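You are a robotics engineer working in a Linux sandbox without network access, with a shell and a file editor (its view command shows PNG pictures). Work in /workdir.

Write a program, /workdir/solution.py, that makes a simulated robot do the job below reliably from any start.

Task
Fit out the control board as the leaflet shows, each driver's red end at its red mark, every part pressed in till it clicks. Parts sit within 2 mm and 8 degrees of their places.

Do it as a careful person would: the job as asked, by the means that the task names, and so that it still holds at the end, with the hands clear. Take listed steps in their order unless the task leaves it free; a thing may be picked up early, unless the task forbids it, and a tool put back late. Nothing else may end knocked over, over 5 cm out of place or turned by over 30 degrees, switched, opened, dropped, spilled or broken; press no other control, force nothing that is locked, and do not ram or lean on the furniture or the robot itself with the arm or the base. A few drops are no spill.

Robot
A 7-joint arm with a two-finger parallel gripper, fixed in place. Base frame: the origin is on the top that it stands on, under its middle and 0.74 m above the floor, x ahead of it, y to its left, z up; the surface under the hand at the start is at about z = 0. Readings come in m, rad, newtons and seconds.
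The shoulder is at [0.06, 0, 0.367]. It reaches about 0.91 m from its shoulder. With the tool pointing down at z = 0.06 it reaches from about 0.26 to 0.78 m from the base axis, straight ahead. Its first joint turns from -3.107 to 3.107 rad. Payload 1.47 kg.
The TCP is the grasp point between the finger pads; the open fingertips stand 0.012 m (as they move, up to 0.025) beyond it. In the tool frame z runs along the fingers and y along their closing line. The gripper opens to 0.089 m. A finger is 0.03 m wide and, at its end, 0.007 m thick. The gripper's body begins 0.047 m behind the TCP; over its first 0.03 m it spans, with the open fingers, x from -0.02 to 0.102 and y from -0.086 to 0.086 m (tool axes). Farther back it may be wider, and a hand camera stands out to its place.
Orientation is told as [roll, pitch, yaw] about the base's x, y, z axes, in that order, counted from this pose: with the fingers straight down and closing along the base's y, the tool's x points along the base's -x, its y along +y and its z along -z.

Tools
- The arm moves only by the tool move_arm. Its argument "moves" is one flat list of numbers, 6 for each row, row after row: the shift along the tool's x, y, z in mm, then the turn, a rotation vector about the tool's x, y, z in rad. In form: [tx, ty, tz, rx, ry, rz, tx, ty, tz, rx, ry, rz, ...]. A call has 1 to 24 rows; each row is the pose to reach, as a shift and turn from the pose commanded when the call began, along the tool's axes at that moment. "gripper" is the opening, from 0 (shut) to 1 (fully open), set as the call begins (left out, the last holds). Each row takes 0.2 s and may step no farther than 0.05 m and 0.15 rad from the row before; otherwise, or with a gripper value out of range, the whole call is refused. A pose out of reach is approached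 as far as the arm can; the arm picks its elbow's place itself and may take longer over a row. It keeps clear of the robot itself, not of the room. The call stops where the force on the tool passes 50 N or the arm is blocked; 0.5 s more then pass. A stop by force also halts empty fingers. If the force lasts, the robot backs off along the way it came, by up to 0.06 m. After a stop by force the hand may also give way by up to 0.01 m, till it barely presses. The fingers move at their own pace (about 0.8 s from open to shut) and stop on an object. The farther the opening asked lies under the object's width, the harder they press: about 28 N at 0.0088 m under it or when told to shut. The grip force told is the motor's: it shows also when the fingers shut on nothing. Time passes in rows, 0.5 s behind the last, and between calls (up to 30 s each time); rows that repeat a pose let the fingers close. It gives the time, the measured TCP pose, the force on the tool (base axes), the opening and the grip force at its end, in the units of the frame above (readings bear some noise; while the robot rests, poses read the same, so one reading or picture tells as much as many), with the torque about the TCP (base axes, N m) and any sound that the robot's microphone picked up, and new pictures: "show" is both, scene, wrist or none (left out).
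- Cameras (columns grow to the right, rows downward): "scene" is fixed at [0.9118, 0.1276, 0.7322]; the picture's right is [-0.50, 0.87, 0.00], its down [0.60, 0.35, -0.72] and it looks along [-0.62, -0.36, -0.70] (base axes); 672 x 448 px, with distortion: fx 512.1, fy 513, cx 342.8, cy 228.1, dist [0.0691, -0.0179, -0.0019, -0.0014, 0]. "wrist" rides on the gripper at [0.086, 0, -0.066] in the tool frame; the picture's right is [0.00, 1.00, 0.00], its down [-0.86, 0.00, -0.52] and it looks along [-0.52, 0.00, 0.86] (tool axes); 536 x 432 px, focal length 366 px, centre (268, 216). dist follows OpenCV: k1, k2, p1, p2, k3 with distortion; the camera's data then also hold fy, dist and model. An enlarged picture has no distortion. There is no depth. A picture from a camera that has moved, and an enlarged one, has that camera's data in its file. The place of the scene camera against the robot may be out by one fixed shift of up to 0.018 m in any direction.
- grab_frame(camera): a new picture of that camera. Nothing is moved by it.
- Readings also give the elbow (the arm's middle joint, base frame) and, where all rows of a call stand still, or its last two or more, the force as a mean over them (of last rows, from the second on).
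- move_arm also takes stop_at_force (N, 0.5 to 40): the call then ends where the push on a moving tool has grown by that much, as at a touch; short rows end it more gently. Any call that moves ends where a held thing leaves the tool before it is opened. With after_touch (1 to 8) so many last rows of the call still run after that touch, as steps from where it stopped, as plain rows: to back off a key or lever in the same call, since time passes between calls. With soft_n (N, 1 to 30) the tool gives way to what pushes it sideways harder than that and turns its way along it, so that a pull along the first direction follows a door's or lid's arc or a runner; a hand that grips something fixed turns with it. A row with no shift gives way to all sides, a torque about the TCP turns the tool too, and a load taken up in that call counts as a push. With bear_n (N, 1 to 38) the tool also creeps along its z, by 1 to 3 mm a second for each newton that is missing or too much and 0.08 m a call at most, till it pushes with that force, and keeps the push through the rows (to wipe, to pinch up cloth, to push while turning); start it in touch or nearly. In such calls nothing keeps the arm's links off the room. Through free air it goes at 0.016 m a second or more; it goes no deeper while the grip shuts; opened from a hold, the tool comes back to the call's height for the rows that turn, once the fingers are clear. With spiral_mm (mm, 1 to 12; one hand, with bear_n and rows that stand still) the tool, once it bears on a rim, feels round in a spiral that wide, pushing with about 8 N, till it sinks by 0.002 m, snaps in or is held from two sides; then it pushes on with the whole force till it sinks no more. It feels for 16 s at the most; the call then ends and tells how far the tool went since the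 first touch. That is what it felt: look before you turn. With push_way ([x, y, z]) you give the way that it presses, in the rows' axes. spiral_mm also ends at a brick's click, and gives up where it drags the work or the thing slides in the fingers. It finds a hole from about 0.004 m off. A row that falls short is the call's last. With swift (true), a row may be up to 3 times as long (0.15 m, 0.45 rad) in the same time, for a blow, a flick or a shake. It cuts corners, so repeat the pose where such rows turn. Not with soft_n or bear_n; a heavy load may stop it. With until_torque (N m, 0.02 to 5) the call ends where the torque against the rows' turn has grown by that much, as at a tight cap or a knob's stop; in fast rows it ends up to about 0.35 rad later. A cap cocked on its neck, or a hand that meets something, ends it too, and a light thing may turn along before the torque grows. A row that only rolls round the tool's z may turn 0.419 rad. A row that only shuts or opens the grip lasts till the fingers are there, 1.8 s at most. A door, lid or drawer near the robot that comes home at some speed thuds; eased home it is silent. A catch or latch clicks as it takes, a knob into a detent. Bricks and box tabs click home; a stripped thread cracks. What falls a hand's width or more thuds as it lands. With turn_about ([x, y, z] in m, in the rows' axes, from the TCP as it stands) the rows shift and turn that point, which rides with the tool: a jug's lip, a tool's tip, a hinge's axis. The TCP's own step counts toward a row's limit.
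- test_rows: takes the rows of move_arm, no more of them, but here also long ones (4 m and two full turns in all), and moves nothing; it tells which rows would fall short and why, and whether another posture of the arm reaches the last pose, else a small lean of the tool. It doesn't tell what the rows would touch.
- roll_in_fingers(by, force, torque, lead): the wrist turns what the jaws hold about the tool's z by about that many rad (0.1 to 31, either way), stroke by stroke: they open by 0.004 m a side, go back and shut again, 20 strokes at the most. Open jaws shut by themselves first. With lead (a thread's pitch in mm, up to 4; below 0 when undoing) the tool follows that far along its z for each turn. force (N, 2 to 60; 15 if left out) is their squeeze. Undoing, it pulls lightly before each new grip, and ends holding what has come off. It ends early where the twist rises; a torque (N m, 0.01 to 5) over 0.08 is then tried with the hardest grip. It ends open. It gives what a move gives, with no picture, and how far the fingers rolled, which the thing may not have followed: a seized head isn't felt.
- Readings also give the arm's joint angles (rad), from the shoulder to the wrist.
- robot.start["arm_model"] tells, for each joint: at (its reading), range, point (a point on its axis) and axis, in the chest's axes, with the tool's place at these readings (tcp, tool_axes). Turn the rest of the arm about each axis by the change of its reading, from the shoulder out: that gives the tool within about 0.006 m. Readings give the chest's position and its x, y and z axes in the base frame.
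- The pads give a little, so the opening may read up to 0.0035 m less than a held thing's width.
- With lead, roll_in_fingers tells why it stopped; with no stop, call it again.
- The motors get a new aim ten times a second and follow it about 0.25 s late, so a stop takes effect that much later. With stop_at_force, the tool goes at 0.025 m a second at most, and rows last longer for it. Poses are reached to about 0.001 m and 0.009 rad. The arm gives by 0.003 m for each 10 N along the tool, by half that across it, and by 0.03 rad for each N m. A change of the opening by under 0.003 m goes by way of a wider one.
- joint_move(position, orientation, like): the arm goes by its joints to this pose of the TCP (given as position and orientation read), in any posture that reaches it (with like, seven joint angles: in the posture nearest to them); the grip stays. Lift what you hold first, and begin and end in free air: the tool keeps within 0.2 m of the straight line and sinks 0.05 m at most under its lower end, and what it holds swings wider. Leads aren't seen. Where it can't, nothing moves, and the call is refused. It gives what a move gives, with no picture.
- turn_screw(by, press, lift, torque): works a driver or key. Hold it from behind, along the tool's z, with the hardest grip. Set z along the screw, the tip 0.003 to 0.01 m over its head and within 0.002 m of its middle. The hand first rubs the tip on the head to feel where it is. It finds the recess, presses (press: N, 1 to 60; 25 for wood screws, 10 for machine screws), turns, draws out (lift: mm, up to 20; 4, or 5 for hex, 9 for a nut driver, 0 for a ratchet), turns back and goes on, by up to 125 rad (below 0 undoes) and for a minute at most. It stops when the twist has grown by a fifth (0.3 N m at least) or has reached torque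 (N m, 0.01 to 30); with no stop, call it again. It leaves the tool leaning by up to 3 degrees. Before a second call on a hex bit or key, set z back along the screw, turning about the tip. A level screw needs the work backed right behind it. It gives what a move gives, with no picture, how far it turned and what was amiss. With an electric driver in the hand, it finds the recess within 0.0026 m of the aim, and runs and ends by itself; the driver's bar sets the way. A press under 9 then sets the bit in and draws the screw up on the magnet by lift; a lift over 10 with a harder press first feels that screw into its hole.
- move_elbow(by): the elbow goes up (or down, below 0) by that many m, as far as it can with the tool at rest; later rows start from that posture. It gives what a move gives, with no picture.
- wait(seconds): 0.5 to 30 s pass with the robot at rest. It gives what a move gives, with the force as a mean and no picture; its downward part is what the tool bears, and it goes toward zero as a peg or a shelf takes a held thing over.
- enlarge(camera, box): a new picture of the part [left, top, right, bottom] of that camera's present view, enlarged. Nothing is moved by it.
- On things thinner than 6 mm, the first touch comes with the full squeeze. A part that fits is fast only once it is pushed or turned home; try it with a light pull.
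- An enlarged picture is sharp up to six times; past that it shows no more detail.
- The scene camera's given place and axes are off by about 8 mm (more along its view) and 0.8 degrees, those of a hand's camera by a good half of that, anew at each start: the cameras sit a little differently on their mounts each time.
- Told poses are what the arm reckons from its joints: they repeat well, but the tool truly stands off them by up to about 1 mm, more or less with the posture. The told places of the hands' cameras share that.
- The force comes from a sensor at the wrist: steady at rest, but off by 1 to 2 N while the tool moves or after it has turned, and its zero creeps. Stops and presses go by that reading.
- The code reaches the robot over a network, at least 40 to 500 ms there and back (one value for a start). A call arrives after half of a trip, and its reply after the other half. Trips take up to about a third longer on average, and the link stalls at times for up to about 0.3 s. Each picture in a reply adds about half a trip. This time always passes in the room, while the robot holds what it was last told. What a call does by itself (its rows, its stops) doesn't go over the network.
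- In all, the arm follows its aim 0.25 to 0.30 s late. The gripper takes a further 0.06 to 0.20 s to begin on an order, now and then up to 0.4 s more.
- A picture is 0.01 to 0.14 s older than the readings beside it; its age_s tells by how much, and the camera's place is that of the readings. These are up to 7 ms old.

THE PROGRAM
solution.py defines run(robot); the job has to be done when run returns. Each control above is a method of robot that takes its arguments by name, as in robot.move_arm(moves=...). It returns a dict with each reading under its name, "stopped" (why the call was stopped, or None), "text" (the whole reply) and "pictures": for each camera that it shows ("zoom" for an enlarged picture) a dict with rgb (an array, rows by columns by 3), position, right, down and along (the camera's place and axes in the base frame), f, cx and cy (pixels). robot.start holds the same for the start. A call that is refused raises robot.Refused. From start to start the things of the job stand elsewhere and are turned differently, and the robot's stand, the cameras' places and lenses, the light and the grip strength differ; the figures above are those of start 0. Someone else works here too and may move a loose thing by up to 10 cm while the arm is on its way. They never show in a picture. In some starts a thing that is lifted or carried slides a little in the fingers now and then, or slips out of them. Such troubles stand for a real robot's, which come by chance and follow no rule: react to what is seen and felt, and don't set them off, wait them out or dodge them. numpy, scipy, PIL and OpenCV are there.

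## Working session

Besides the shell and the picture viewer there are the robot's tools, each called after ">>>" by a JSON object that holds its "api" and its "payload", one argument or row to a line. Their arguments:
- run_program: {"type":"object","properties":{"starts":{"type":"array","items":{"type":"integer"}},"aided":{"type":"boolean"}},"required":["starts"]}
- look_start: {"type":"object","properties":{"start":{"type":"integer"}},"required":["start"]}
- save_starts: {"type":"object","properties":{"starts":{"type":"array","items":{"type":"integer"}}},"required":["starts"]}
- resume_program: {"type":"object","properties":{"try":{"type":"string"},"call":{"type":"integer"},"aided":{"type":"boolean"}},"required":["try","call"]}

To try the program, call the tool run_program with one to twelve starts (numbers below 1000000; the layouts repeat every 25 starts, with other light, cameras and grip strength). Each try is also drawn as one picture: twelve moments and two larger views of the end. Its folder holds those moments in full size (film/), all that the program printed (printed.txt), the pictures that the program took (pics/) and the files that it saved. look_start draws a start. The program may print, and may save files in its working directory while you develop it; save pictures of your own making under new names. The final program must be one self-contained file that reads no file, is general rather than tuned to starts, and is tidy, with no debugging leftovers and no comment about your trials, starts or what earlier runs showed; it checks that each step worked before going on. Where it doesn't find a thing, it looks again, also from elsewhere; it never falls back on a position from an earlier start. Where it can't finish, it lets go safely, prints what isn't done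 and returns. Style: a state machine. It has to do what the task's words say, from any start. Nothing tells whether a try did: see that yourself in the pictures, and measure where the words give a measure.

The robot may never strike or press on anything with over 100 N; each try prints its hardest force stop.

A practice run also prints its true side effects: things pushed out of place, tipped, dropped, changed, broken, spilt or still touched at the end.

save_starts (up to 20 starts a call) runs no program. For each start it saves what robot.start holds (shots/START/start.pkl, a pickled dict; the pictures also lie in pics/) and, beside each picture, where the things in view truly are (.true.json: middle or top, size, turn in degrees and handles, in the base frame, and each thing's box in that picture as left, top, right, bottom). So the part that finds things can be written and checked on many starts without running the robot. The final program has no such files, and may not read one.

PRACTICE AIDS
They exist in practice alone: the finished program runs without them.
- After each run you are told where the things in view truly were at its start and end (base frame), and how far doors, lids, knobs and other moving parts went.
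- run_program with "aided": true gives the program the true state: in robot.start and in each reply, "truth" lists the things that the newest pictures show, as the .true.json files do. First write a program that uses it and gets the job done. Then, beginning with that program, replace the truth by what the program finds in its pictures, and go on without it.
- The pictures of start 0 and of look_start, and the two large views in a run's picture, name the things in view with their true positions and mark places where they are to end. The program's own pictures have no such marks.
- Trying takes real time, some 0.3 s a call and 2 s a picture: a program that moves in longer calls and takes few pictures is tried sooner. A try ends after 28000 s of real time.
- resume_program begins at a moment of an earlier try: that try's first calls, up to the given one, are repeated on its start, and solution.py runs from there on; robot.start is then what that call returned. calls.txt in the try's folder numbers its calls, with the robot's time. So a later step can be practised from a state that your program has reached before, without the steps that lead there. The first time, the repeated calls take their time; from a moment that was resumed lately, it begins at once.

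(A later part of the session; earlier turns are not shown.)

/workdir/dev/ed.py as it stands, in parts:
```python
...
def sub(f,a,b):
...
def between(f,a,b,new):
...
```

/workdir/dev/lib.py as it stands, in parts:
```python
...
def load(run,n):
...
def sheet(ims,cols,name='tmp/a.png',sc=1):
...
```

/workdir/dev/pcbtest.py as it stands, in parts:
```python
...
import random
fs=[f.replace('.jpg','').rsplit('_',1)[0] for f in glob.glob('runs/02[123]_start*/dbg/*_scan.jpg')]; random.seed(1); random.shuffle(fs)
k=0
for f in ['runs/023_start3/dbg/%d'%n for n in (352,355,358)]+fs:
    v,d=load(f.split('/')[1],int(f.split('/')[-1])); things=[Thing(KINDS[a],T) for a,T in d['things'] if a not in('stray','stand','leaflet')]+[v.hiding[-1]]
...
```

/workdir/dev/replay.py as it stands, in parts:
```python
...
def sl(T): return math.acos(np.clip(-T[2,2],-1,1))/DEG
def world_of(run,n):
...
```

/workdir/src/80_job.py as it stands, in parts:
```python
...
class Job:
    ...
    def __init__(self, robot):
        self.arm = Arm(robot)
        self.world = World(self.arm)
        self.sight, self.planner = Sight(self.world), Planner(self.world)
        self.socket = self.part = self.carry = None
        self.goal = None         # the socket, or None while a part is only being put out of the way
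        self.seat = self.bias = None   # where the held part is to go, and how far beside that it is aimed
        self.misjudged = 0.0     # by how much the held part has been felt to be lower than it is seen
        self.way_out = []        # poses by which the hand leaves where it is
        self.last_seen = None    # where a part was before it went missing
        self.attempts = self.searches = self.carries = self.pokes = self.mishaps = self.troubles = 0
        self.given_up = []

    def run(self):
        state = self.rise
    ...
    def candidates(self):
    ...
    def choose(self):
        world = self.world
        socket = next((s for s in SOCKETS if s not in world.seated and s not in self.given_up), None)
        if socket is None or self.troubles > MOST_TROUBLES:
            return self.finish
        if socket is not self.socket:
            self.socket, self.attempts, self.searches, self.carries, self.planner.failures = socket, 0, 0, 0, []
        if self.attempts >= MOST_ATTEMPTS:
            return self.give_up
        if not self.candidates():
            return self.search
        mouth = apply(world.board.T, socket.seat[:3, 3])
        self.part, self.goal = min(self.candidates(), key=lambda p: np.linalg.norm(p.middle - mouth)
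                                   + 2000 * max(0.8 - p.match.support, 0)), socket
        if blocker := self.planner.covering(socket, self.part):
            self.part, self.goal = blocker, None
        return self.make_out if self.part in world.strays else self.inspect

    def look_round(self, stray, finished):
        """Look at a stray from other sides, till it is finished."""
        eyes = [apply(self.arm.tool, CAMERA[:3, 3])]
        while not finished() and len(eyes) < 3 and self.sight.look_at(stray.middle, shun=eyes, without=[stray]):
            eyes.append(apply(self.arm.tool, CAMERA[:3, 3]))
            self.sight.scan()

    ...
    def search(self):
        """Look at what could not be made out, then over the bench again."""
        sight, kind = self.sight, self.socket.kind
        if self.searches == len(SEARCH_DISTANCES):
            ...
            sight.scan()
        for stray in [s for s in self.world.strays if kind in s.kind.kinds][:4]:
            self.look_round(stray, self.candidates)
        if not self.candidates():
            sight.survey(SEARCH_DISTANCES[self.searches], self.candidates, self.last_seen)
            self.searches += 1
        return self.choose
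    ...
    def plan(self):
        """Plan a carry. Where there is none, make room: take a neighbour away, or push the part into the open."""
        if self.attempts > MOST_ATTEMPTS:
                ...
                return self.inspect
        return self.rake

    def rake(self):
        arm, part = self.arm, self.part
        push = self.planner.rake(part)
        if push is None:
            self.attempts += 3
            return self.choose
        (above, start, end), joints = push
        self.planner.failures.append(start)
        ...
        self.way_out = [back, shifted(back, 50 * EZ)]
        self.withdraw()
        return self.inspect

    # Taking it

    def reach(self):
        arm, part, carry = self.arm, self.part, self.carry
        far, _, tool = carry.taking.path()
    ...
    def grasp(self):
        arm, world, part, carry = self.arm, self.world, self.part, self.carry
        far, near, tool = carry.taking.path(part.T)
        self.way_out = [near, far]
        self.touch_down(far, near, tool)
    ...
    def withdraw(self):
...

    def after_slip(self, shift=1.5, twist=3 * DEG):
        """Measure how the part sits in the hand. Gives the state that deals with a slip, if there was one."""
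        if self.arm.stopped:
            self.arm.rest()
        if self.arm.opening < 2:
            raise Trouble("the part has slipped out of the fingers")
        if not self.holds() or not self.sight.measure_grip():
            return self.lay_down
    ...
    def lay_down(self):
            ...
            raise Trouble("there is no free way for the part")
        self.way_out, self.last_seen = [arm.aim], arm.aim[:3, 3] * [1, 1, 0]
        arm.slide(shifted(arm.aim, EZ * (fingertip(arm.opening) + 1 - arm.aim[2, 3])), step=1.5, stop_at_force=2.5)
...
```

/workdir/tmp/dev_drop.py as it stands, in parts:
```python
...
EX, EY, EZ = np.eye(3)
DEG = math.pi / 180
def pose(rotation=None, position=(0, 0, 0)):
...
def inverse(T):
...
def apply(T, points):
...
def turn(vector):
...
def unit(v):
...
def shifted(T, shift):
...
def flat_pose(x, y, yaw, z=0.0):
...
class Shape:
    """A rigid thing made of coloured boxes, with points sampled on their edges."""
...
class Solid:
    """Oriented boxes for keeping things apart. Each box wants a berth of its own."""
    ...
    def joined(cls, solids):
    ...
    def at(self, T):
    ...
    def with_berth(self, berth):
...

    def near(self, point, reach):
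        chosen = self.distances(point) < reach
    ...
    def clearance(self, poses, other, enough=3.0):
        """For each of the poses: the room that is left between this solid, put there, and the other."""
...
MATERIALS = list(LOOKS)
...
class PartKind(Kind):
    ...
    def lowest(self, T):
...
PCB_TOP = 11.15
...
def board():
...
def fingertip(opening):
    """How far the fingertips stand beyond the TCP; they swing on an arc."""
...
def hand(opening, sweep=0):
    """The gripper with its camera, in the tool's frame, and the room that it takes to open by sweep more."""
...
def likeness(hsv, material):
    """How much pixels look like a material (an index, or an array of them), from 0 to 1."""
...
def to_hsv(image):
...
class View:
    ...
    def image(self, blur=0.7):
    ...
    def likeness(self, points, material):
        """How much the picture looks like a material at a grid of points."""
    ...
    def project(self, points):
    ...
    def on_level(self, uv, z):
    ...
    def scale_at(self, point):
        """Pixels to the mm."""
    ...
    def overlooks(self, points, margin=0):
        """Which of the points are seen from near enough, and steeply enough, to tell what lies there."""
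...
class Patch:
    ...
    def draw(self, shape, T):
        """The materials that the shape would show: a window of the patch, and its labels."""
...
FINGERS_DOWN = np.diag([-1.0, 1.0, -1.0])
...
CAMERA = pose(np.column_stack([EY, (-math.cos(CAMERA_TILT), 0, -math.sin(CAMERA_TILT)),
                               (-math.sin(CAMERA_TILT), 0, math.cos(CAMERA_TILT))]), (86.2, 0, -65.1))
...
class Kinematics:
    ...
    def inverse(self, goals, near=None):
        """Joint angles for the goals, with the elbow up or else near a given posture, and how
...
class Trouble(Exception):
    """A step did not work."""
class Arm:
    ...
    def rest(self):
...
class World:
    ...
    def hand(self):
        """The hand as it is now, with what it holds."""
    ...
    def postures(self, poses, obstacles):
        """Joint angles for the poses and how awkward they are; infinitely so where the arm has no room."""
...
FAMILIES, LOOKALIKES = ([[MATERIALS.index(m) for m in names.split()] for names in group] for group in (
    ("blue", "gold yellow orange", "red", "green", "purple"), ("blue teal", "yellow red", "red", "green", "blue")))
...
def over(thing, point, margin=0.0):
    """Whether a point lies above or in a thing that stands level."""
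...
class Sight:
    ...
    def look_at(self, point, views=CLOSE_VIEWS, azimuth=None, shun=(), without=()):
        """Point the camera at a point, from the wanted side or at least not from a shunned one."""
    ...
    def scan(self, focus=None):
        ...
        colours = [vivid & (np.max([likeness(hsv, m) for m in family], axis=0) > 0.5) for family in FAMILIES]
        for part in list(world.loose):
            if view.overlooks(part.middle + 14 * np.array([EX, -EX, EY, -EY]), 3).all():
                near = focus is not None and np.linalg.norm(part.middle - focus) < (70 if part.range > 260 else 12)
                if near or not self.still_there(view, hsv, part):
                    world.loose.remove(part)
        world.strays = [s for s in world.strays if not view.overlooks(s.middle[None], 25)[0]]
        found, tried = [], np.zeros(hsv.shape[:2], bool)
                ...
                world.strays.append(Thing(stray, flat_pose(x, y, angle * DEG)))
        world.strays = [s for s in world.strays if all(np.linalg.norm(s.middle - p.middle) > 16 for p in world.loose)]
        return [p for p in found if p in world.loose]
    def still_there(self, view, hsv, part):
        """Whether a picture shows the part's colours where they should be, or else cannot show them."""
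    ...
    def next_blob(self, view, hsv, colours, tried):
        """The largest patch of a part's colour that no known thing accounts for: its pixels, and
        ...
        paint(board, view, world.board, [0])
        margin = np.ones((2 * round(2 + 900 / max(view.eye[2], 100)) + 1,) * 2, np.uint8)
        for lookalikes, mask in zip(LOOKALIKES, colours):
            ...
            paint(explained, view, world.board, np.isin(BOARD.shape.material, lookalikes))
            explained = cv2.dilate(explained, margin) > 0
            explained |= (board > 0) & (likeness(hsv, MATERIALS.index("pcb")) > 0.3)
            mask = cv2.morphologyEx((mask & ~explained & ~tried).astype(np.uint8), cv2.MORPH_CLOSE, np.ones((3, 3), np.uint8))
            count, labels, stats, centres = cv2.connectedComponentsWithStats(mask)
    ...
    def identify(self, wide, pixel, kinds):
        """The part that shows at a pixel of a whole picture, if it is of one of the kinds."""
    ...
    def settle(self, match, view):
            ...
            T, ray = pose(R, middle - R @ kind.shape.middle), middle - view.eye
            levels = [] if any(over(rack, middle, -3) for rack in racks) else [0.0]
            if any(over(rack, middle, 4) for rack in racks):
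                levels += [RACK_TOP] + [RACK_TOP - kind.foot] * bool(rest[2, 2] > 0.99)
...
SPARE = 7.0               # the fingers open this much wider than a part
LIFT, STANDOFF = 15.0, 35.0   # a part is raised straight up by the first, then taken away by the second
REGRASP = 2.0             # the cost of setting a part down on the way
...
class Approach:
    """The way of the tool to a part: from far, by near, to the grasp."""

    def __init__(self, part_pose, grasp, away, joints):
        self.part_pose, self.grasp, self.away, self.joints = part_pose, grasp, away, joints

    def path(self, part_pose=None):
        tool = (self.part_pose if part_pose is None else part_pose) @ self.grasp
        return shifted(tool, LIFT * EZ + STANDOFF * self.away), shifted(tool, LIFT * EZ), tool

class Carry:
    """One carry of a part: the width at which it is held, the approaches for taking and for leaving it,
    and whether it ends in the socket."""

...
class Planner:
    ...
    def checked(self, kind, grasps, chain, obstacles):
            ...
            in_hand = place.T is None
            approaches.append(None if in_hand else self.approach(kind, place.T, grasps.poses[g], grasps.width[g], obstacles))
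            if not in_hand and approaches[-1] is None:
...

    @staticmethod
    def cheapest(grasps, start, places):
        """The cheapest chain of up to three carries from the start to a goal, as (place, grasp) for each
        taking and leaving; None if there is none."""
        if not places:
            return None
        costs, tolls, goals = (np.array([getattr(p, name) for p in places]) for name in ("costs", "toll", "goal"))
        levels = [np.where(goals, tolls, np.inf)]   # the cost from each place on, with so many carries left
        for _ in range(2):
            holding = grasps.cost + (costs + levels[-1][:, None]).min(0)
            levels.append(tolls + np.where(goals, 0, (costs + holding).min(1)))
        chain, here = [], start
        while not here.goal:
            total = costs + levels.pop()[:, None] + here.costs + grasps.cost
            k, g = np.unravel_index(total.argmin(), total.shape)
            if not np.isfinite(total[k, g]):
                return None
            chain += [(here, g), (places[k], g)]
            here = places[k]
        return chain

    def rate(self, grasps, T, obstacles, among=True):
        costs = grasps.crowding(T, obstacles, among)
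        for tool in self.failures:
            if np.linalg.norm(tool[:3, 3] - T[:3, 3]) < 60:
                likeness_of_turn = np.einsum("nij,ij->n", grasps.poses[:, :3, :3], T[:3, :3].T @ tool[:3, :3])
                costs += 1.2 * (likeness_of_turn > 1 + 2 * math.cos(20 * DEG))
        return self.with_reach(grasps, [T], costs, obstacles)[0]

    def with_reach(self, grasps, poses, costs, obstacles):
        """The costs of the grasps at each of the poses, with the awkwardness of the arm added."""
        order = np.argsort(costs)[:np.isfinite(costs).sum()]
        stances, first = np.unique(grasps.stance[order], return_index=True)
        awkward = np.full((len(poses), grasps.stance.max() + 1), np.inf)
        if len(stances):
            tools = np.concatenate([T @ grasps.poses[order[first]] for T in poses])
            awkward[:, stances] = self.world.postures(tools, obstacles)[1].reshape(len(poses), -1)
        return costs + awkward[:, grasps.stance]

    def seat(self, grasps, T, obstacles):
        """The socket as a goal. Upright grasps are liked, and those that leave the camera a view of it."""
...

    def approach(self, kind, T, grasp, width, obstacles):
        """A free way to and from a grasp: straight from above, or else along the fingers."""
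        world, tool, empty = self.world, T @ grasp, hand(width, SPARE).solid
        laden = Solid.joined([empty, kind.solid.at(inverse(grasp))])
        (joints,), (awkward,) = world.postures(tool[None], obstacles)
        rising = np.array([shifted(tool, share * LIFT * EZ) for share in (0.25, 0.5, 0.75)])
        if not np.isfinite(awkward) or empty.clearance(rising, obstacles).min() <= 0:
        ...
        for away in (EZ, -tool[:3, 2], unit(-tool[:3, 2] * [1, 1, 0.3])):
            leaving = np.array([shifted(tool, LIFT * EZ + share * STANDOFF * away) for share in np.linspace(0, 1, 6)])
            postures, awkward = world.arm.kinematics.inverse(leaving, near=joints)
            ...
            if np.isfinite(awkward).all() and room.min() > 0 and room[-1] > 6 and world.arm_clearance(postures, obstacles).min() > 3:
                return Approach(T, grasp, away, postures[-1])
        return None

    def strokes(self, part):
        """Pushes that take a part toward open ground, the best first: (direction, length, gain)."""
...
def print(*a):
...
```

```bash
cd /workdir; export OMP_NUM_THREADS=1 OPENBLAS_NUM_THREADS=1; cp -r src dev/src_ctx7; cat dev/ed.py; cat > /tmp/e.py <<'E'
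exec(open('/workdir/dev/ed.py').read())
sub('10','''    def near(self, point, reach):''','''    def skin(self, spacing):
        """Points all over the boxes' faces."""
        points = []
        for middle, axes, half in zip(self.middle, self.axes, self.half):
            grid = np.array(list(itertools.product(*(np.linspace(-1, 1, math.ceil(2 * h / spacing) + 1) for h in half))))
            points.append(middle + (grid[np.abs(grid).max(1) == 1] * half) @ axes.T)
        return np.concatenate(points)

    def near(self, point, reach):''')
sub('70','''    def approach(self, kind, T, grasp, width, obstacles):
        """A free way to and from a grasp: straight from above, or else along the fingers."""
        world, tool, empty = self.world, T @ grasp, hand(width, SPARE).solid
        laden = Solid.joined([empty, kind.solid.at(inverse(grasp))])''','''    def approach(self, load, T, grasp, width, obstacles):
        """A free way to and from a grasp, for the hand and its load: straight from above, or else along the fingers."""
        world, tool, empty = self.world, T @ grasp, hand(width, SPARE).solid
        laden = Solid.joined([empty, load.at(inverse(grasp))])''')
sub('70','''self.approach(kind, place.T,''','''self.approach(kind.solid, place.T,''')
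sub('70','''    def strokes(self, part):''','''    @staticmethod
    def pinches(points):
        """Ways to pinch a cloud of points from above, from whatever side: the tool's poses, the widths, the costs.
        Small bites cost more, and so do tapering ones and those that the pads would not meet face to face."""
        sideways, bites = (a.reshape(-1, 1) for a in np.meshgrid(np.arange(-21, 22, 3.5), (2.5, 3.5, 5, 6.5, 8, 10, 13, 17)))
        rows = []
        for yaw, lean, pitch in itertools.product(np.arange(0, 180, 7.5), (0, -12, 12), np.arange(-60, 61, 15)):
            R = turn(EZ * yaw * DEG) @ turn(EX * lean * DEG) @ turn(EY * pitch * DEG) @ FINGERS_DOWN
            x, y, z = np.float32(points @ R).T
            across = 15 - np.abs(x - sideways)
            tips = np.where(across > 0, z, z.max()).min(1, keepdims=True) + bites
            inside = np.minimum(across, tips - z)
            (low, high), (core_low, core_high) = ((np.where(inside > rim, y, 99).min(1), np.where(inside > rim, y, -99).max(1))
                                                  for rim in (-0.7, 1.2))
            touches = [(inside > -0.7) & (np.abs(y - end[:, None]) < 1.0) for end in (low, high)]
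            skew = np.subtract(*(t @ np.c_[x, z] / np.maximum(t.sum(1, keepdims=True), 1) for t in touches))
            width, taper = np.maximum(high - low, 1), high - low - core_high + core_low
            cost = (10 / np.sqrt(1 + (inside > 0).sum(1)) + 0.6 * taper + 3 * np.linalg.norm(skew, axis=1) / width
                    + (pitch / 80) ** 2 + abs(lean) / 40)
            for k in np.flatnonzero((cost < 5) & (width > 3.5) & (taper < 2.5)):
                place = R @ (sideways[k, 0], (low[k] + high[k]) / 2, tips[k, 0] - fingertip(width[k]))
                rows += [(pose(R * side, place), round(width[k]), cost[k]) for side in ((1, 1, 1), (-1, -1, 1))]
        return map(np.array, zip(*rows))

    def pluck(self, part):
        """A carry that only gets a part out of a tight place, pinched at whatever stands out. None if there is none."""
        obstacles = self.world.obstacles(part)
        poses, widths, costs = self.pinches(apply(part.T, part.kind.solid.skin(1.5)) - part.middle)
        poses, nearby = pose(position=part.middle) @ poses, obstacles.near(part.middle, 270)
        for tool in self.failures:
            costs += 1.2 * (np.linalg.norm((poses - tool)[:, :3] * [40, 40, 40, 1], axis=(1, 2)) < 20)
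        for batch in np.array_split(np.argsort(costs), 12):
            room = np.zeros(len(batch))
            for width in np.unique(widths[batch]):
                chosen = widths[batch] == width
                room[chosen] = hand(width, SPARE).solid.clearance(poses[batch[chosen]], nearby)
            free = batch[np.argsort(costs[batch] - 0.2 * room)][:0]
        return None

    def strokes(self, part):''')
E
python3 /tmp/e.py; cat > dev/plucktest.py <<'E'
exec(open('/workdir/dev/replay.py').read())
CASES=[('023_start1',206,(262.8,89.2)),('023_start12',253,(428.7,-37.7)),('023_start3',73,(454,330.6)),('023_start3',132,(461.7,248.9)),('023_start3',177,(117.9,159.6)),('023_start3',373,(296,215.7)),('023_start20',42,(535,-251.6)),('023_start20',130,(548.5,-235.8))]
if __name__=='__main__':
  for run,n,xy in CASES:
    w=world_of(run,n); P=Planner(w); p=min(w.loose,key=lambda p:np.linalg.norm(p.middle[:2]-xy)); t=time.time()
    pts=apply(p.T,p.kind.solid.skin(1.5))-p.middle
    poses,widths,costs=P.pinches(pts); t1=time.time()-t; poses=pose(position=p.middle)@poses; ob=w.obstacles(p).near(p.middle,270)
    print(run,p.kind.name,len(pts),len(costs),'%.1fs'%t1)
    for sweep in (7,4):
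        t=time.time(); room=np.zeros(len(costs))
        for wd in np.unique(widths): room[widths==wd]=hand(wd,sweep).solid.clearance(poses[widths==wd],ob)
        f=np.flatnonzero(room>0); f=f[np.argsort(costs[f])]
        print('   sweep',sweep,'free',len(f),'%.1fs'%(time.time()-t),[(round(costs[k],1),int(widths[k]),round(sl(poses[k])),round(room[k],1)) for k in f[:4]])
E
python3 dev/plucktest.py
```

```text
import glob
def sub(f,a,b):
    f=glob.glob('/workdir/src/%s*'%f)[0] if f.isdigit() else f
    s=open(f).read(); assert s.count(a)==1,(f,a,s.count(a)); open(f,'w').write(s.replace(a,b))
def between(f,a,b,new):
    f=glob.glob('/workdir/src/%s*'%f)[0] if f.isdigit() else f
    s=open(f).read(); assert s.count(a)==1,(f,a,s.count(a)); i=s.index(a); k=s.index(b,i+1) if b else len(s); open(f,'w').write(s[:i]+new+s[k:])
023_start1 red fuse 544 71590 2.0s
   sweep 7 free 0 8.4s []
   sweep 4 free 0 8.7s []
023_start12 red fuse 544 59142 1.4s
   sweep 7 free 0 6.5s []
   sweep 4 free 0 6.6s []
023_start3 axis driver 1402 71234 3.4s
   sweep 7 free 1177 4.4s [(np.float64(0.9), 24, 15, np.float64(0.5)), (np.float64(1.0), 24, 0, np.float64(1.1)), (np.float64(1.0), 25, 15, np.float64(0.3)), (np.float64(1.0), 25, 15, np.float64(0.3))]
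   sweep 4 free 1358 4.5s [(np.float64(0.9), 24, 0, np.float64(1.2)), (np.float64(0.9), 24, 15, np.float64(0.6)), (np.float64(0.9), 24, 15, np.float64(0.9)), (np.float64(0.9), 25, 0, np.float64(1.0))]
023_start3 axis driver 1402 71322 3.0s
   sweep 7 free 1372 4.5s [(np.float64(1.0), 24, 0, np.float64(0.5)), (np.float64(1.0), 28, 12, np.float64(0.1)), (np.float64(1.0), 24, 15, np.float64(0.1)), (np.float64(1.1), 25, 15, np.float64(0.3))]
   sweep 4 free 1438 4.0s [(np.float64(1.0), 24, 0, np.float64(0.8)), (np.float64(1.0), 28, 12, np.float64(0.3)), (np.float64(1.0), 24, 15, np.float64(0.1)), (np.float64(1.1), 25, 15, np.float64(0.3))]
023_start3 extruder driver 1402 71332 3.3s
   sweep 7 free 61 4.2s [(np.float64(1.1), 28, 45, np.float64(0.9)), (np.float64(1.4), 27, 45, np.float64(1.3)), (np.float64(1.4), 28, 45, np.float64(0.6)), (np.float64(1.4), 28, 45, np.float64(3.0))]
   sweep 4 free 62 4.3s [(np.float64(1.1), 28, 45, np.float64(0.9)), (np.float64(1.4), 27, 45, np.float64(1.3)), (np.float64(1.4), 28, 45, np.float64(0.6)), (np.float64(1.4), 28, 45, np.float64(3.0))]
023_start3 narrow plug 772 58770 2.1s
   sweep 7 free 5925 6.0s [(np.float64(1.0), 12, 15, np.float64(3.0)), (np.float64(1.0), 12, 15, np.float64(2.7)), (np.float64(1.0), 12, 15, np.float64(2.7)), (np.float64(1.0), 12, 15, np.float64(1.8))]
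   sweep 4 free 6247 6.2s [(np.float64(0.8), 20, 0, np.float64(0.1)), (np.float64(0.8), 20, 0, np.float64(0.1)), (np.float64(0.9), 20, 15, np.float64(0.1)), (np.float64(0.9), 20, 15, np.float64(0.1))]
023_start20 axis driver 1402 51572 3.3s
   sweep 7 free 5330 4.4s [(np.float64(0.4), 26, 15, np.float64(0.9)), (np.float64(0.4), 26, 15, np.float64(0.9)), (np.float64(0.5), 26, 15, np.float64(1.0)), (np.float64(0.5), 26, 15, np.float64(1.0))]
   sweep 4 free 5561 4.6s [(np.float64(0.4), 26, 15, np.float64(0.9)), (np.float64(0.4), 26, 15, np.float64(0.9)), (np.float64(0.5), 26, 15, np.float64(1.3)), (np.float64(0.5), 26, 15, np.float64(1.3))]
023_start20 yellow fuse 544 64378 1.8s
   sweep 7 free 863 7.2s [(np.float64(1.0), 19, 30, np.float64(0.5)), (np.float64(1.0), 19, 30, np.float64(0.5)), (np.float64(1.0), 19, 15, np.float64(0.8)), (np.float64(1.0), 19, 15, np.float64(0.8))]
   sweep 4 free 966 7.3s [(np.float64(1.0), 19, 30, np.float64(0.5)), (np.float64(1.0), 19, 30, np.float64(0.5)), (np.float64(1.0), 19, 15, np.float64(0.8)), (np.float64(1.0), 19, 15, np.float64(0.3))]
```

```bash
cd /workdir; export OMP_NUM_THREADS=1 OPENBLAS_NUM_THREADS=1; sed -n 1,94p src/10_geometry.py | grep -A6 "^def \|^import\|^from" | head -120
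```

```text
import copy
import functools
import itertools
import math
import re

import cv2
import numpy as np
from scipy.optimize import least_squares
from scipy.sparse.csgraph import dijkstra
from scipy.spatial import ConvexHull
from scipy.spatial.transform import Rotation

# ----------------------------------------------------------------------------
# Geometry. Lengths are in mm, angles in rad, poses are 4 x 4 matrices.
# ----------------------------------------------------------------------------

EX, EY, EZ = np.eye(3)
--
def pose(rotation=None, position=(0, 0, 0)):
    T = np.eye(4)
    if rotation is not None:
        T[:3, :3] = rotation
    T[:3, 3] = position
    return T

--
def inverse(T):
    return pose(T[:3, :3].T, -T[:3, :3].T @ T[:3, 3])


def apply(T, points):
    return np.asarray(points, float) @ T[:3, :3].T + T[:3, 3]


def turn(vector):
    return cv2.Rodrigues(np.asarray(vector, float))[0]


def rotvec(R):
    return Rotation.from_matrix(R).as_rotvec()


def unit(v):
    return v / np.maximum(np.linalg.norm(v, axis=-1, keepdims=True), 1e-12)


def wrap(angle):
    return (angle + math.pi) % (2 * math.pi) - math.pi


def shifted(T, shift):
    return pose(T[:3, :3], T[:3, 3] + shift)


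def nudged(T, twist):
    """T shifted by twist[:3] and turned about its own origin by twist[3:]."""
    return pose(turn(twist[3:]) @ T[:3, :3], T[:3, 3] + twist[:3])


def difference(A, B):
    """The twist that takes B to A."""
    return np.r_[A[:3, 3] - B[:3, 3], rotvec(A[:3, :3] @ B[:3, :3].T)]


def flat_pose(x, y, yaw, z=0.0):
    return pose(turn(EZ * yaw), (x, y, z))


def aligning(a, b):
    """The least turn that takes the direction a to b."""
    axis = np.cross(a, b)
    if np.linalg.norm(axis) < 1e-6:
        axis = 1e-6 * np.cross(a, np.eye(3)[np.abs(a).argmin()])
    return turn(unit(axis) * math.acos(np.clip(a @ b, -1, 1)))

--
def heading(v):
    return math.atan2(v[1], v[0])


def box(material, x, y, z, bevel=0.0):
    """A box by its extents; a single number stands for a size about zero."""
    spans = [(-s / 2, s / 2) if np.isscalar(s) else s for s in (x, y, z)]
    return material, [s[0] for s in spans], [s[1] for s in spans], bevel


def span(middle, size):
    return middle - size / 2, middle + size / 2


CORNERS = np.array(list(itertools.product((0, 1), repeat=3)))
```

```bash
cd /workdir; export OMP_NUM_THREADS=1 OPENBLAS_NUM_THREADS=1; cat > /tmp/e.py <<'E'
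exec(open('/workdir/dev/ed.py').read())
between('70','''    @staticmethod
    def pinches(points):''','''    def strokes(self, part):''','''    def pinches(self, points, choices, obstacles):
        """Rough pinches of the thing that the points lie on, for choices of (yaw, lean, pitch, sideways, depth):
        the tool's poses, the widths, the costs and the room. Small bites cost more, and so do tapering ones
        and those in which the pads do not bear opposite each other."""
        middle, R = points.mean(0), Rotation.from_euler("ZXY", choices[:, :3]).as_matrix() @ FINGERS_DOWN
        x, y, z = np.moveaxis(np.float32((points - middle) @ R), 2, 0)
        sideways, tips = np.float32(choices[:, 3]), np.float32(choices[:, 4] + z.min(1))
        inside = np.minimum(15 - np.abs(x - sideways[:, None]), tips[:, None] - z)
        ends, core = (np.array([np.where(inside > rim, y, 99).min(1), np.where(inside > rim, y, -99).max(1)])
                      for rim in (-0.7, 1.0))
        bearing = np.float32((inside > -0.7) & (np.abs(y - ends[..., None]) < 1.0))
        skew = np.hypot(*(np.subtract(*(bearing * c).sum(2) / np.maximum(bearing.sum(2), 1)) for c in (x, z)))
        widths, taper = np.maximum(ends[1] - ends[0], 1).round(), np.abs(ends - core).sum(0)
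        costs = (10 / np.sqrt(1 + (inside > 0).sum(1)) + 0.6 * taper + 3 * skew / widths + 9 * (widths < 4)
                 + 0.5 * choices[:, 2] ** 2 + 4 * choices[:, 1] ** 2)
        places = np.c_[sideways, ends.mean(0), tips - [fingertip(width) for width in widths]]
        poses, room = np.array([pose(a, middle + a @ b) for a, b in zip(R, places)]), np.full(len(R), -99.0)
        for width in np.unique(widths[costs < 6]):
            chosen = (widths == width) & (costs < 6)
            room[chosen] = hand(width, SPARE).solid.clearance(poses[chosen], obstacles)
        for tool in self.failures:
            costs += 1.2 * (np.linalg.norm((poses - tool)[:, :3] * [40, 40, 40, 1], axis=(1, 2)) < 20)
        return poses, widths, costs + np.maximum(1.5 - room, 0) * np.where(room > 0, 0.5, 1.5), room

    def pluck(self, part):
        """A carry that only gets a part out of a tight place, pinched at whatever stands out; None if there is none.
        The pinch is found by trying many at random, and then ever closer round the best."""
        world, random, found = self.world, np.random.default_rng(len(self.failures)), []
        floor = PCB_TOP if over(world.board, part.middle, -8) else 0
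        T, obstacles = shifted(part.T, EZ * max(floor - part.kind.lowest(part.T), 0)), world.obstacles(part)
        points, nearby = apply(T, part.kind.solid.skin(1.5)), obstacles.near(part.middle, 270)
        choices = random.uniform((0, -0.3, -0.8, -22, 2), (2 * math.pi, 0.3, 1.1, 22, 20), (16000, 5))
        for spread in (1.0, 0.6, 0.4, 0.25, 0.15, 0):
            batches = (self.pinches(points, batch, nearby) for batch in np.array_split(choices, 32))
            found.append([np.concatenate(x) for x in zip(*batches)])
            best = choices[np.argsort(found[-1][2])[:200]].repeat(12, 0)
            choices = best + spread * random.normal(size=best.shape) * (0.15, 0.06, 0.12, 2.5, 2.0)
        poses, widths, costs, room = (np.concatenate(x) for x in zip(*found))
        costs[room < -0.3] = np.inf
        for _ in range(40):
            k = costs.argmin()
            if costs[k] > 7:
                break
            if taking := self.approach(part.kind.solid.with_berth(-2), T, inverse(T) @ poses[k], widths[k], obstacles):
                return Carry(widths[k], taking, None, False)
            costs[np.linalg.norm((poses - poses[k])[:, :3, :3], axis=(1, 2)) < 0.25] = np.inf
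        return None

''')
E
python3 /tmp/e.py; cat > dev/plucktest.py <<'E'
exec(open('/workdir/dev/replay.py').read())
CASES=[('023_start1',206,(262.8,89.2)),('023_start12',253,(428.7,-37.7)),('023_start3',73,(454,330.6)),('023_start3',132,(461.7,248.9)),('023_start3',177,(117.9,159.6)),('023_start3',373,(296,215.7)),('023_start20',42,(535,-251.6)),('023_start20',130,(548.5,-235.8))]
def pic(w,p,tool,width,v):
    return draw(v,[(p.kind.shape,p.T),(Shape(hand(width).shape.boxes,1.0),tool)])
if __name__=='__main__':
  ims=[]
  for run,n,xy in CASES:
    w=world_of(run,n); P=Planner(w); p=min(w.loose,key=lambda p:np.linalg.norm(p.middle[:2]-xy)); t=time.time()
    rec=[]; old=P.pinches
    def spy(*a): r=old(*a); rec.append(r); return r
    P.pinches=spy; c=P.pluck(p); poses,widths,costs,room=(np.concatenate(x) for x in zip(*rec))
    k=costs.argmin(); txt='best %.1f room %.1f'%(costs[k],room[k])
    if c:
        tool=c.taking.path()[2]; k=np.abs(poses-tool).sum((1,2)).argmin(); txt+=' | chosen cost %.1f room %.1f w %d slant %.0f'%(costs[k],room[k],c.width,sl(tool))
        v,d=load(run,n-1); v.hiding=[]; ims.append(pic(w,p,tool,c.width,v))
    print(run,p.kind.name,'%.1fs'%(time.time()-t),txt)
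  sheet(ims,4,sc=.6)
E
python3 dev/plucktest.py
```

```text
023_start1 red fuse 3.4s best 2.8 room 0.0 | chosen cost 2.8 room 0.0 w 20 slant 33
023_start12 red fuse 3.2s best 4.2 room 0.8 | chosen cost 4.2 room 0.8 w 11 slant 11
023_start3 axis driver 3.4s best 0.7 room 1.6 | chosen cost 0.7 room 1.6 w 25 slant 5
023_start3 axis driver 3.1s best 0.7 room 1.5 | chosen cost 0.7 room 1.5 w 27 slant 9
023_start3 extruder driver 3.9s best 0.9 room 1.5
023_start3 narrow plug 2.5s best 0.9 room 1.6 | chosen cost 0.9 room 1.6 w 21 slant 5
023_start20 axis driver 2.8s best 0.4 room 1.5 | chosen cost 0.4 room 1.5 w 26 slant 5
023_start20 yellow fuse 2.1s best 0.8 room 1.5 | chosen cost 0.8 room 1.5 w 19 slant 28
```

View /workdir/tmp/a.png

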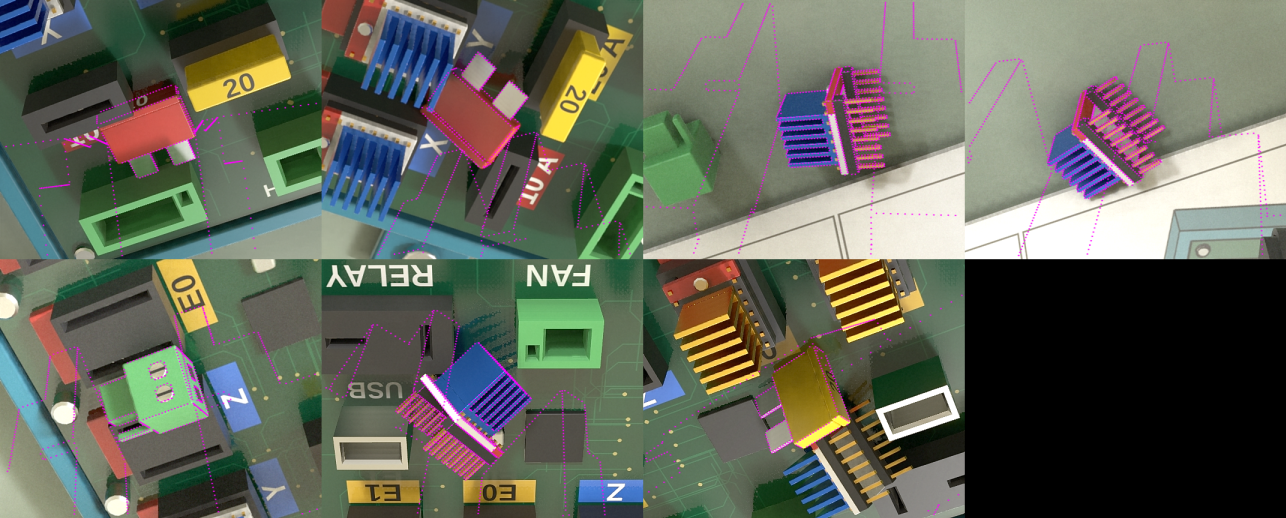

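```bash
cd /workdir; export OMP_NUM_THREADS=1 OPENBLAS_NUM_THREADS=1; cat > /tmp/e.py <<'E'
exec(open('/workdir/dev/ed.py').read())
between('70','''        for spread in (1.0, 0.6, 0.4, 0.25, 0.15, 0):''','''        costs[room < -0.3] = np.inf''','''        for spread in (1.0, 0.7, 0.5, 0.35, 0.25, 0.15, 0):
            batches = (self.pinches(points, batch, nearby) for batch in np.array_split(choices, 32))
            poses, widths, costs, room = (np.concatenate(x) for x in zip(*batches))
            good = np.argsort(costs)[:800]
            costs = costs[good] + 0.3 * world.postures(poses[good], obstacles)[1]
            found.append((poses[good], widths[good], costs, room[good]))
            best = choices[good[np.argsort(costs)[:150]]].repeat(16, 0)
            choices = best + spread * random.normal(size=best.shape) * (0.15, 0.06, 0.12, 2.5, 2.0)
        poses, widths, costs, room = (np.concatenate(x) for x in zip(*found))
''')
E
python3 /tmp/e.py; python3 dev/plucktest.py
```

```text
023_start1 red fuse 4.8s best 2.6 room 0.1 | chosen cost 2.6 room 0.1 w 20 slant 35
023_start12 red fuse 5.2s best 4.2 room 1.2 | chosen cost 4.2 room 1.2 w 10 slant 10
023_start3 axis driver 5.5s best 0.7 room 1.8 | chosen cost 0.7 room 1.8 w 24 slant 5
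023_start3 axis driver 5.2s best 0.7 room 1.5 | chosen cost 0.7 room 1.5 w 27 slant 16
023_start3 extruder driver 5.5s best 0.9 room 1.7
023_start3 narrow plug 4.8s best 0.8 room 1.4 | chosen cost 0.8 room 1.4 w 21 slant 5
023_start20 axis driver 5.3s best 0.4 room 2.0 | chosen cost 0.4 room 2.0 w 26 slant 2
023_start20 yellow fuse 4.7s best 0.8 room 1.6 | chosen cost 0.8 room 1.6 w 19 slant 29
```

```bash
cd /workdir; export OMP_NUM_THREADS=1 OPENBLAS_NUM_THREADS=1; cat > /tmp/t.py <<'E'
__name__='x'; exec(open('/workdir/dev/plucktest.py').read())
run,n,xy=CASES[4]; w=world_of(run,n); P=Planner(w); p=min(w.loose,key=lambda p:np.linalg.norm(p.middle[:2]-xy))
old=P.approach
def spy(load,T,g,wd,ob):
    tool=T@g; e=hand(wd,SPARE).solid; j,a=w.postures(tool[None],ob)
    print('slant %.0f'%sl(tool),tool[:3,2],'awk',a,'rise',e.clearance(np.array([shifted(tool,s*EZ) for s in (0,4,8,12,15)]),ob),[e.clearance(np.array([shifted(tool,LIFT*EZ+s*STANDOFF*away) for s in (.2,.6,1)]),ob,8.) for away in (EZ,-tool[:3,2],unit(-tool[:3,2]*[1,1,.3]))])
    return old(load,T,g,wd,ob)
P.approach=spy; P.pluck(p)
E
python3 /tmp/t.py | head
```

```text
slant 50 [-0.76  0.05 -0.65] awk [0.6] rise [ 1.73 -0.29 -3.34 -6.38 -8.66] [array([-13.17, -23.2 , -34.69]), array([-7.85, -8.06, -8.06]), array([-5.59,  1.17,  7.31])]
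slant 58 [-0.82  0.19 -0.54] awk [0.45] rise [ 3.    3.    0.92 -2.43 -4.94] [array([-10.81, -22.75, -34.87]), array([-5.44, -5.55, -5.55]), array([-2.83,  2.14,  7.27])]
slant 56 [-0.83 -0.03 -0.56] awk [0.3] rise [ 1.44 -1.32 -4.64 -7.65 -7.65] [array([-13.7 , -25.34, -36.96]), array([-7.92, -7.92, -7.92]), array([-5.24,  0.12,  5.47])]
slant 42 [-0.67 -0.02 -0.74] awk [0.65] rise [ 1.72  0.34 -2.36 -5.06 -7.09] [array([ -9.93, -21.91, -31.36]), array([-7.64, -7.74, -7.74]), array([-4.3 ,  2.57,  8.  ])]
slant 52 [-0.78 -0.11 -0.62] awk [0.45] rise [ 3.    2.34 -0.8  -3.94 -6.29] [array([-12.06, -23.67, -34.73]), array([-7.18, -7.26, -7.26]), array([-4.26,  1.52,  7.37])]
slant 57 [-0.79  0.28 -0.54] awk [0.65] rise [ 1.45  1.45 -1.4  -4.7  -7.18] [array([-12.49, -21.25, -32.79]), array([-6.72, -3.93, -3.93]), array([-4.15,  3.78,  8.  ])]
slant 53 [-0.8   0.05 -0.6 ] awk [0.44] rise [ 2.34 -0.85 -4.04 -7.23 -9.23] [array([-12.81, -25.75, -36.91]), array([-9., -9., -9.]), array([-6.12, -0.37,  5.38])]
slant 67 [-0.85  0.37 -0.38] awk [0.48] rise [ 3.    3.    3.    1.02 -1.71] [array([ -8.08, -19.6 , -32.35]), array([-1.71, -0.49, -0.49]), array([0.14, 5.05, 8.  ])]
slant 54 [-0.75 -0.31 -0.58] awk [0.25] rise [ 1.8   3.    1.25 -1.95 -4.35] [array([ -9.95, -21.11, -32.18]), array([-4.35, -4.5 , -4.5 ]), array([-1.61,  3.61,  8.  ])]
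slant 56 [-0.81 -0.14 -0.56] awk [0.53] rise [  1.92  -1.36  -4.65  -7.94 -10.4 ] [array([-14.7 , -24.57, -36.66]), array([-9.  , -7.92, -7.92]), array([-7.7 ,  0.18,  5.58])]
```

```bash
cd /workdir; export OMP_NUM_THREADS=1 OPENBLAS_NUM_THREADS=1; cat > /tmp/e.py <<'E'
exec(open('/workdir/dev/ed.py').read())
sub('70','''LIFT, STANDOFF = 15.0, 35.0   # a part is raised straight up by the first, then taken away by the second''','''LIFT, STANDOFF = 15.0, 35.0   # a part is raised by the first, then taken away by the second''')
sub('70','''    def __init__(self, part_pose, grasp, away, joints):
        self.part_pose, self.grasp, self.away, self.joints = part_pose, grasp, away, joints
''','''    def __init__(self, part_pose, grasp, up, away, joints):
        self.part_pose, self.grasp, self.up, self.away, self.joints = part_pose, grasp, up, away, joints
''')
sub('70','''shifted(tool, LIFT * EZ + STANDOFF * self.away), shifted(tool, LIFT * EZ), tool''','''shifted(tool, LIFT * self.up + STANDOFF * self.away), shifted(tool, LIFT * self.up), tool''')
sub('70','''def approach(self, load, T, grasp, width, obstacles):''','''def approach(self, load, T, grasp, width, obstacles, up=EZ):''')
sub('70','''shifted(tool, share * LIFT * EZ) for''','''shifted(tool, share * LIFT * up) for''')
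sub('70','''shifted(tool, LIFT * EZ + share * STANDOFF * away)''','''shifted(tool, LIFT * up + share * STANDOFF * away)''')
sub('70','''Approach(T, grasp, away, postures[-1])''','''Approach(T, grasp, up, away, postures[-1])''')
sub('70','''            if taking := self.approach(part.kind.solid.with_berth(-2), T, inverse(T) @ poses[k], widths[k], obstacles):
                return Carry(widths[k], taking, None, False)
''','''            for up in (EZ, -poses[k, :3, 2]):
                if taking := self.approach(load, T, inverse(T) @ poses[k], widths[k], obstacles, up):
                    return Carry(widths[k], taking, None, False)
''')
sub('70','''        costs[room < -0.3] = np.inf
''','''        costs[room < -0.3], load = np.inf, part.kind.solid.with_berth(-2)
''')
sub('70','''    """One carry of a part: the width at which it is held, the approaches for taking and for leaving it,
    and whether it ends in the socket."""''','''    """One carry of a part: the width at which it is held, the approaches for taking and for leaving it
    (None if it is just to be laid down), and whether it ends in the socket."""''')

# job
sub('80','''        self.given_up = []
''','''        self.given_up = []
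        self.remedies = []       # for a part that cannot be grasped where it lies; they take turns
''')
sub('80','''self.planner.failures = socket, 0, 0, 0, []
''','''self.planner.failures = socket, 0, 0, 0, []
            self.remedies = [self.rake, self.pluck]
''')
sub('80','''        return self.rake

    def rake(self):
        arm, part = self.arm, self.part
        push = self.planner.rake(part)
        if push is None:
            self.attempts += 3
            return self.choose
''','''        self.remedies.reverse()
        return self.remedies[-1]

    def no_remedy(self):
        self.attempts += 1.5
        return self.plan if self.remedies[-1] == self.rake else self.choose

    def pluck(self):
        self.carry = self.planner.pluck(self.part)
        return self.reach if self.carry else self.no_remedy

    def rake(self):
        arm, part = self.arm, self.part
        push = self.planner.rake(part)
        if push is None:
            return self.no_remedy
''')
sub('80','''or push the part into the open."""''','''or get the part into the open."""''')
sub('80','''        far, near, tool = carry.taking.path(part.T)
''','''        far, near, tool = carry.taking.path(part.T if carry.leaving else None)
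''')
sub('80','''        self.withdraw()
        return self.bring

    def holds''','''        self.withdraw()
        if self.carry.leaving:
            return self.bring
        self.planner.failures.append(self.carry.taking.path()[2])
        return self.lay_down

    def holds''')
sub('80','''        self.withdraw()
        poses = np.array([flat_pose(x, y, yaw, 150)''','''        self.withdraw()
        self.check_hold()
        poses = np.array([flat_pose(x, y, yaw, 150)''')
sub('80','''        self.way_out, self.last_seen = [arm.aim], arm.aim''','''        self.check_hold()
        self.way_out, self.last_seen = [arm.aim], arm.aim''')
sub('80','''    def after_slip(self, shift=1.5, twist=3 * DEG):
        """Measure how the part sits in the hand. Gives the state that deals with a slip, if there was one."""
        if self.arm.stopped:
            self.arm.rest()
        if self.arm.opening < 2:
            raise Trouble("the part has slipped out of the fingers")
''','''    def check_hold(self):
        if self.arm.stopped:
            self.arm.rest()
        if self.arm.opening < 2:
            raise Trouble("the part has slipped out of the fingers")

    def after_slip(self, shift=1.5, twist=3 * DEG):
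        """Measure how the part sits in the hand. Gives the state that deals with a slip, if there was one."""
        self.check_hold()
''')
sub('80','''            self.look_round(stray, self.candidates)
        if not self.candidates():
''','''            self.look_round(stray, self.candidates)
        self.look_round(self.world.board, self.candidates)
        if not self.candidates():
''')
sub('80','''    def look_round(self, stray, finished):
        """Look at a stray from other sides, till it is finished."""
        eyes = [apply(self.arm.tool, CAMERA[:3, 3])]
        while not finished() and len(eyes) < 3 and self.sight.look_at(stray.middle, shun=eyes, without=[stray]):''','''    def look_round(self, thing, finished):
        """Look at a thing from other sides, till it is finished."""
        eyes = [apply(self.arm.tool, CAMERA[:3, 3])]
        while not finished() and len(eyes) < 3 and self.sight.look_at(thing.middle, shun=eyes, without=[thing]):''')
sub('80','''"""Look at what could not be made out, then over the bench again."""''','''"""Look at what could not be made out and at the board, then over the bench again."""''')

# sight
sub('60','''        for part in list(world.loose):
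            if view.overlooks(part.middle + 14 * np.array([EX, -EX, EY, -EY]), 3).all():
                near = focus is not None and np.linalg.norm(part.middle - focus) < (70 if part.range > 260 else 12)
                if near or not self.still_there(view, hsv, part):
                    world.loose.remove(part)
''','''        anew = []
        for part in list(world.loose):
            if view.overlooks(part.middle + 14 * np.array([EX, -EX, EY, -EY]), 3).all():
                if not self.still_there(view, hsv, part):
                    world.loose.remove(part)
                elif focus is not None and np.linalg.norm(part.middle - focus) < (70 if part.range > 260 else 12):
                    world.loose.remove(part)
                    anew.append(part)
''')
sub('60','''        world.strays = [s for s in world.strays if all(''','''        for old in anew:   # on ground of its own colour a part may not stand out
            if all(np.linalg.norm(old.middle - t.middle) > 14 for t in found + world.strays):
                if part := self.identify(view, view.project(old.middle), [old.kind]):
                    world.loose.append(part)
                    found.append(part)
        world.strays = [s for s in world.strays if all(''')
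sub('60','''        margin = np.ones((2 * round''','''        bare = (board > 0) & (likeness(hsv, MATERIALS.index("pcb")) > 0.3)
        bare &= hsv[..., 2] < 1.65 * (np.median(hsv[bare][:, 2]) if bare.sum() > 2000 else 1)
        margin = np.ones((2 * round''')
sub('60','''            explained = cv2.dilate(explained, margin) > 0
            explained |= (board > 0) & (likeness(hsv, MATERIALS.index("pcb")) > 0.3)
''','''            explained = bare | (cv2.dilate(explained, margin) > 0)
''')
sub('60','''            levels = [] if any(over(rack, middle, -3) for rack in racks) else [0.0]
''','''            levels = [] if any(over(rack, middle, -3) for rack in racks) or over(self.world.board, middle, -24) else [0.0]
''')
E
python3 /tmp/e.py; python3 dev/plucktest.py; cat > dev/blobtest.py <<'E'
exec(open('/workdir/dev/replay.py').read())
import random
fs=[f.replace('.jpg','').rsplit('_',1)[0] for f in glob.glob('runs/02[123]_start*/dbg/*_scan.jpg')]; random.seed(1); random.shuffle(fs); k=0
for f in ['runs/023_start3/dbg/%d'%n for n in (352,355,358)]+fs[:int(sys.argv[1])]:
    run,n=f.split('/')[1],int(f.split('/')[-1]); v,d=load(run,n); w=world_of(run,n)
    if not v.overlooks(w.board.middle[None],-60)[0]: continue
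    S=Sight(w); hsv=to_hsv(v.image(0.8)); vivid=hsv[...,1]*hsv[...,2]>0.06; k+=1
    colours=[vivid&(np.max([likeness(hsv,m) for m in fam],axis=0)>0.5) for fam in FAMILIES]; tried=np.zeros(hsv.shape[:2],bool)
    while b:=S.next_blob(v,hsv,colours,tried):
        px=b[0]; tried[px[:,1],px[:,0]]=True; c=v.on_level(px.mean(0),12)
        if over(w.board,c): print(run,n,apply(inverse(w.board.T),c).round(),'area %.0f'%(len(px)/v.scale_at(c)**2),np.median(hsv[px[:,1],px[:,0]],0))
print(k,'views')
E
python3 dev/blobtest.py 700
```

```text
023_start1 red fuse 4.9s best 2.6 room 0.1 | chosen cost 2.6 room 0.1 w 20 slant 35
023_start12 red fuse 4.6s best 4.2 room 1.2 | chosen cost 4.2 room 1.2 w 10 slant 10
023_start3 axis driver 5.1s best 0.7 room 1.8 | chosen cost 0.7 room 1.8 w 24 slant 5
023_start3 axis driver 4.5s best 0.7 room 1.5 | chosen cost 0.7 room 1.5 w 27 slant 16
023_start3 extruder driver 4.0s best 0.9 room 1.7 | chosen cost 0.9 room 1.7 w 28 slant 50
023_start3 narrow plug 4.3s best 0.8 room 1.4 | chosen cost 0.8 room 1.4 w 21 slant 5
023_start20 axis driver 4.5s best 0.4 room 2.0 | chosen cost 0.4 room 2.0 w 26 slant 2
023_start20 yellow fuse 5.1s best 0.8 room 1.6 | chosen cost 0.8 room 1.6 w 19 slant 29
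023_start3 352 [12. 25. 13.] area 314 [119.19   0.47   0.47]
023_start3 355 [ 8. 25. 13.] area 262 [119.65   0.47   0.48]
023_start3 358 [ 8. 26. 13.] area 271 [119.98   0.47   0.5 ]
023_start3 360 [11. 25. 13.] area 312 [119.02   0.47   0.49]
023_start20 69 [-14.   5.  13.] area 322 [37.13  0.71  0.34]
023_start20 69 [-26.  -2.  13.] area 22 [8.43 0.7  0.25]
023_start12 170 [58. -9. 12.] area 25 [46.79  0.73  0.31]
023_start3 380 [14. 25. 13.] area 322 [118.48   0.47   0.44]
021_start9 228 [-7. 43. 12.] area 385 [282.55   0.49   0.25]
021_start9 228 [ 43. -13.  12.] area 70 [41.22  0.75  0.11]
021_start9 223 [-2. 48. 12.] area 388 [282.23   0.49   0.25]
021_start9 223 [ 45. -15.  12.] area 56 [38.44  0.79  0.11]
023_start20 136 [  0. -15.  13.] area 119 [126.5    0.36   0.25]
023_start20 132 [  0. -15.  13.] area 122 [126.47   0.36   0.24]
023_start3 358 [ 8. 26. 13.] area 271 [119.98   0.47   0.5 ]
023_start3 352 [12. 25. 13.] area 314 [119.19   0.47   0.47]
023_start20 175 [56. -1. 13.] area 28 [52.7   0.88  0.11]
023_start3 378 [ 9. 25. 13.] area 265 [120.43   0.46   0.49]
023_start20 134 [ -1. -17.  13.] area 74 [126.97   0.36   0.26]
023_start20 134 [ 3. -9. 13.] area 28 [126.92   0.35   0.27]
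023_start20 130 [  0. -16.  13.] area 115 [126.75   0.36   0.25]
023_start3 359 [11. 24. 13.] area 318 [119.34   0.46   0.47]
023_start3 496 [ 47. -20.  13.] area 74 [41.31  0.76  0.13]
023_start3 375 [12. 24. 13.] area 294 [119.52   0.46   0.47]
023_start3 374 [ 8. 26. 13.] area 273 [119.72   0.47   0.45]
023_start3 379 [12. 24. 13.] area 299 [119.29   0.46   0.47]
023_start3 355 [ 8. 25. 13.] area 262 [119.65   0.47   0.48]
022_start14 194 [ 33. -18.  12.] area 32 [49.89  0.6   0.14]
023_start20 71 [-9.  6. 13.] area 490 [41.25  0.62  0.65]
250 views
```

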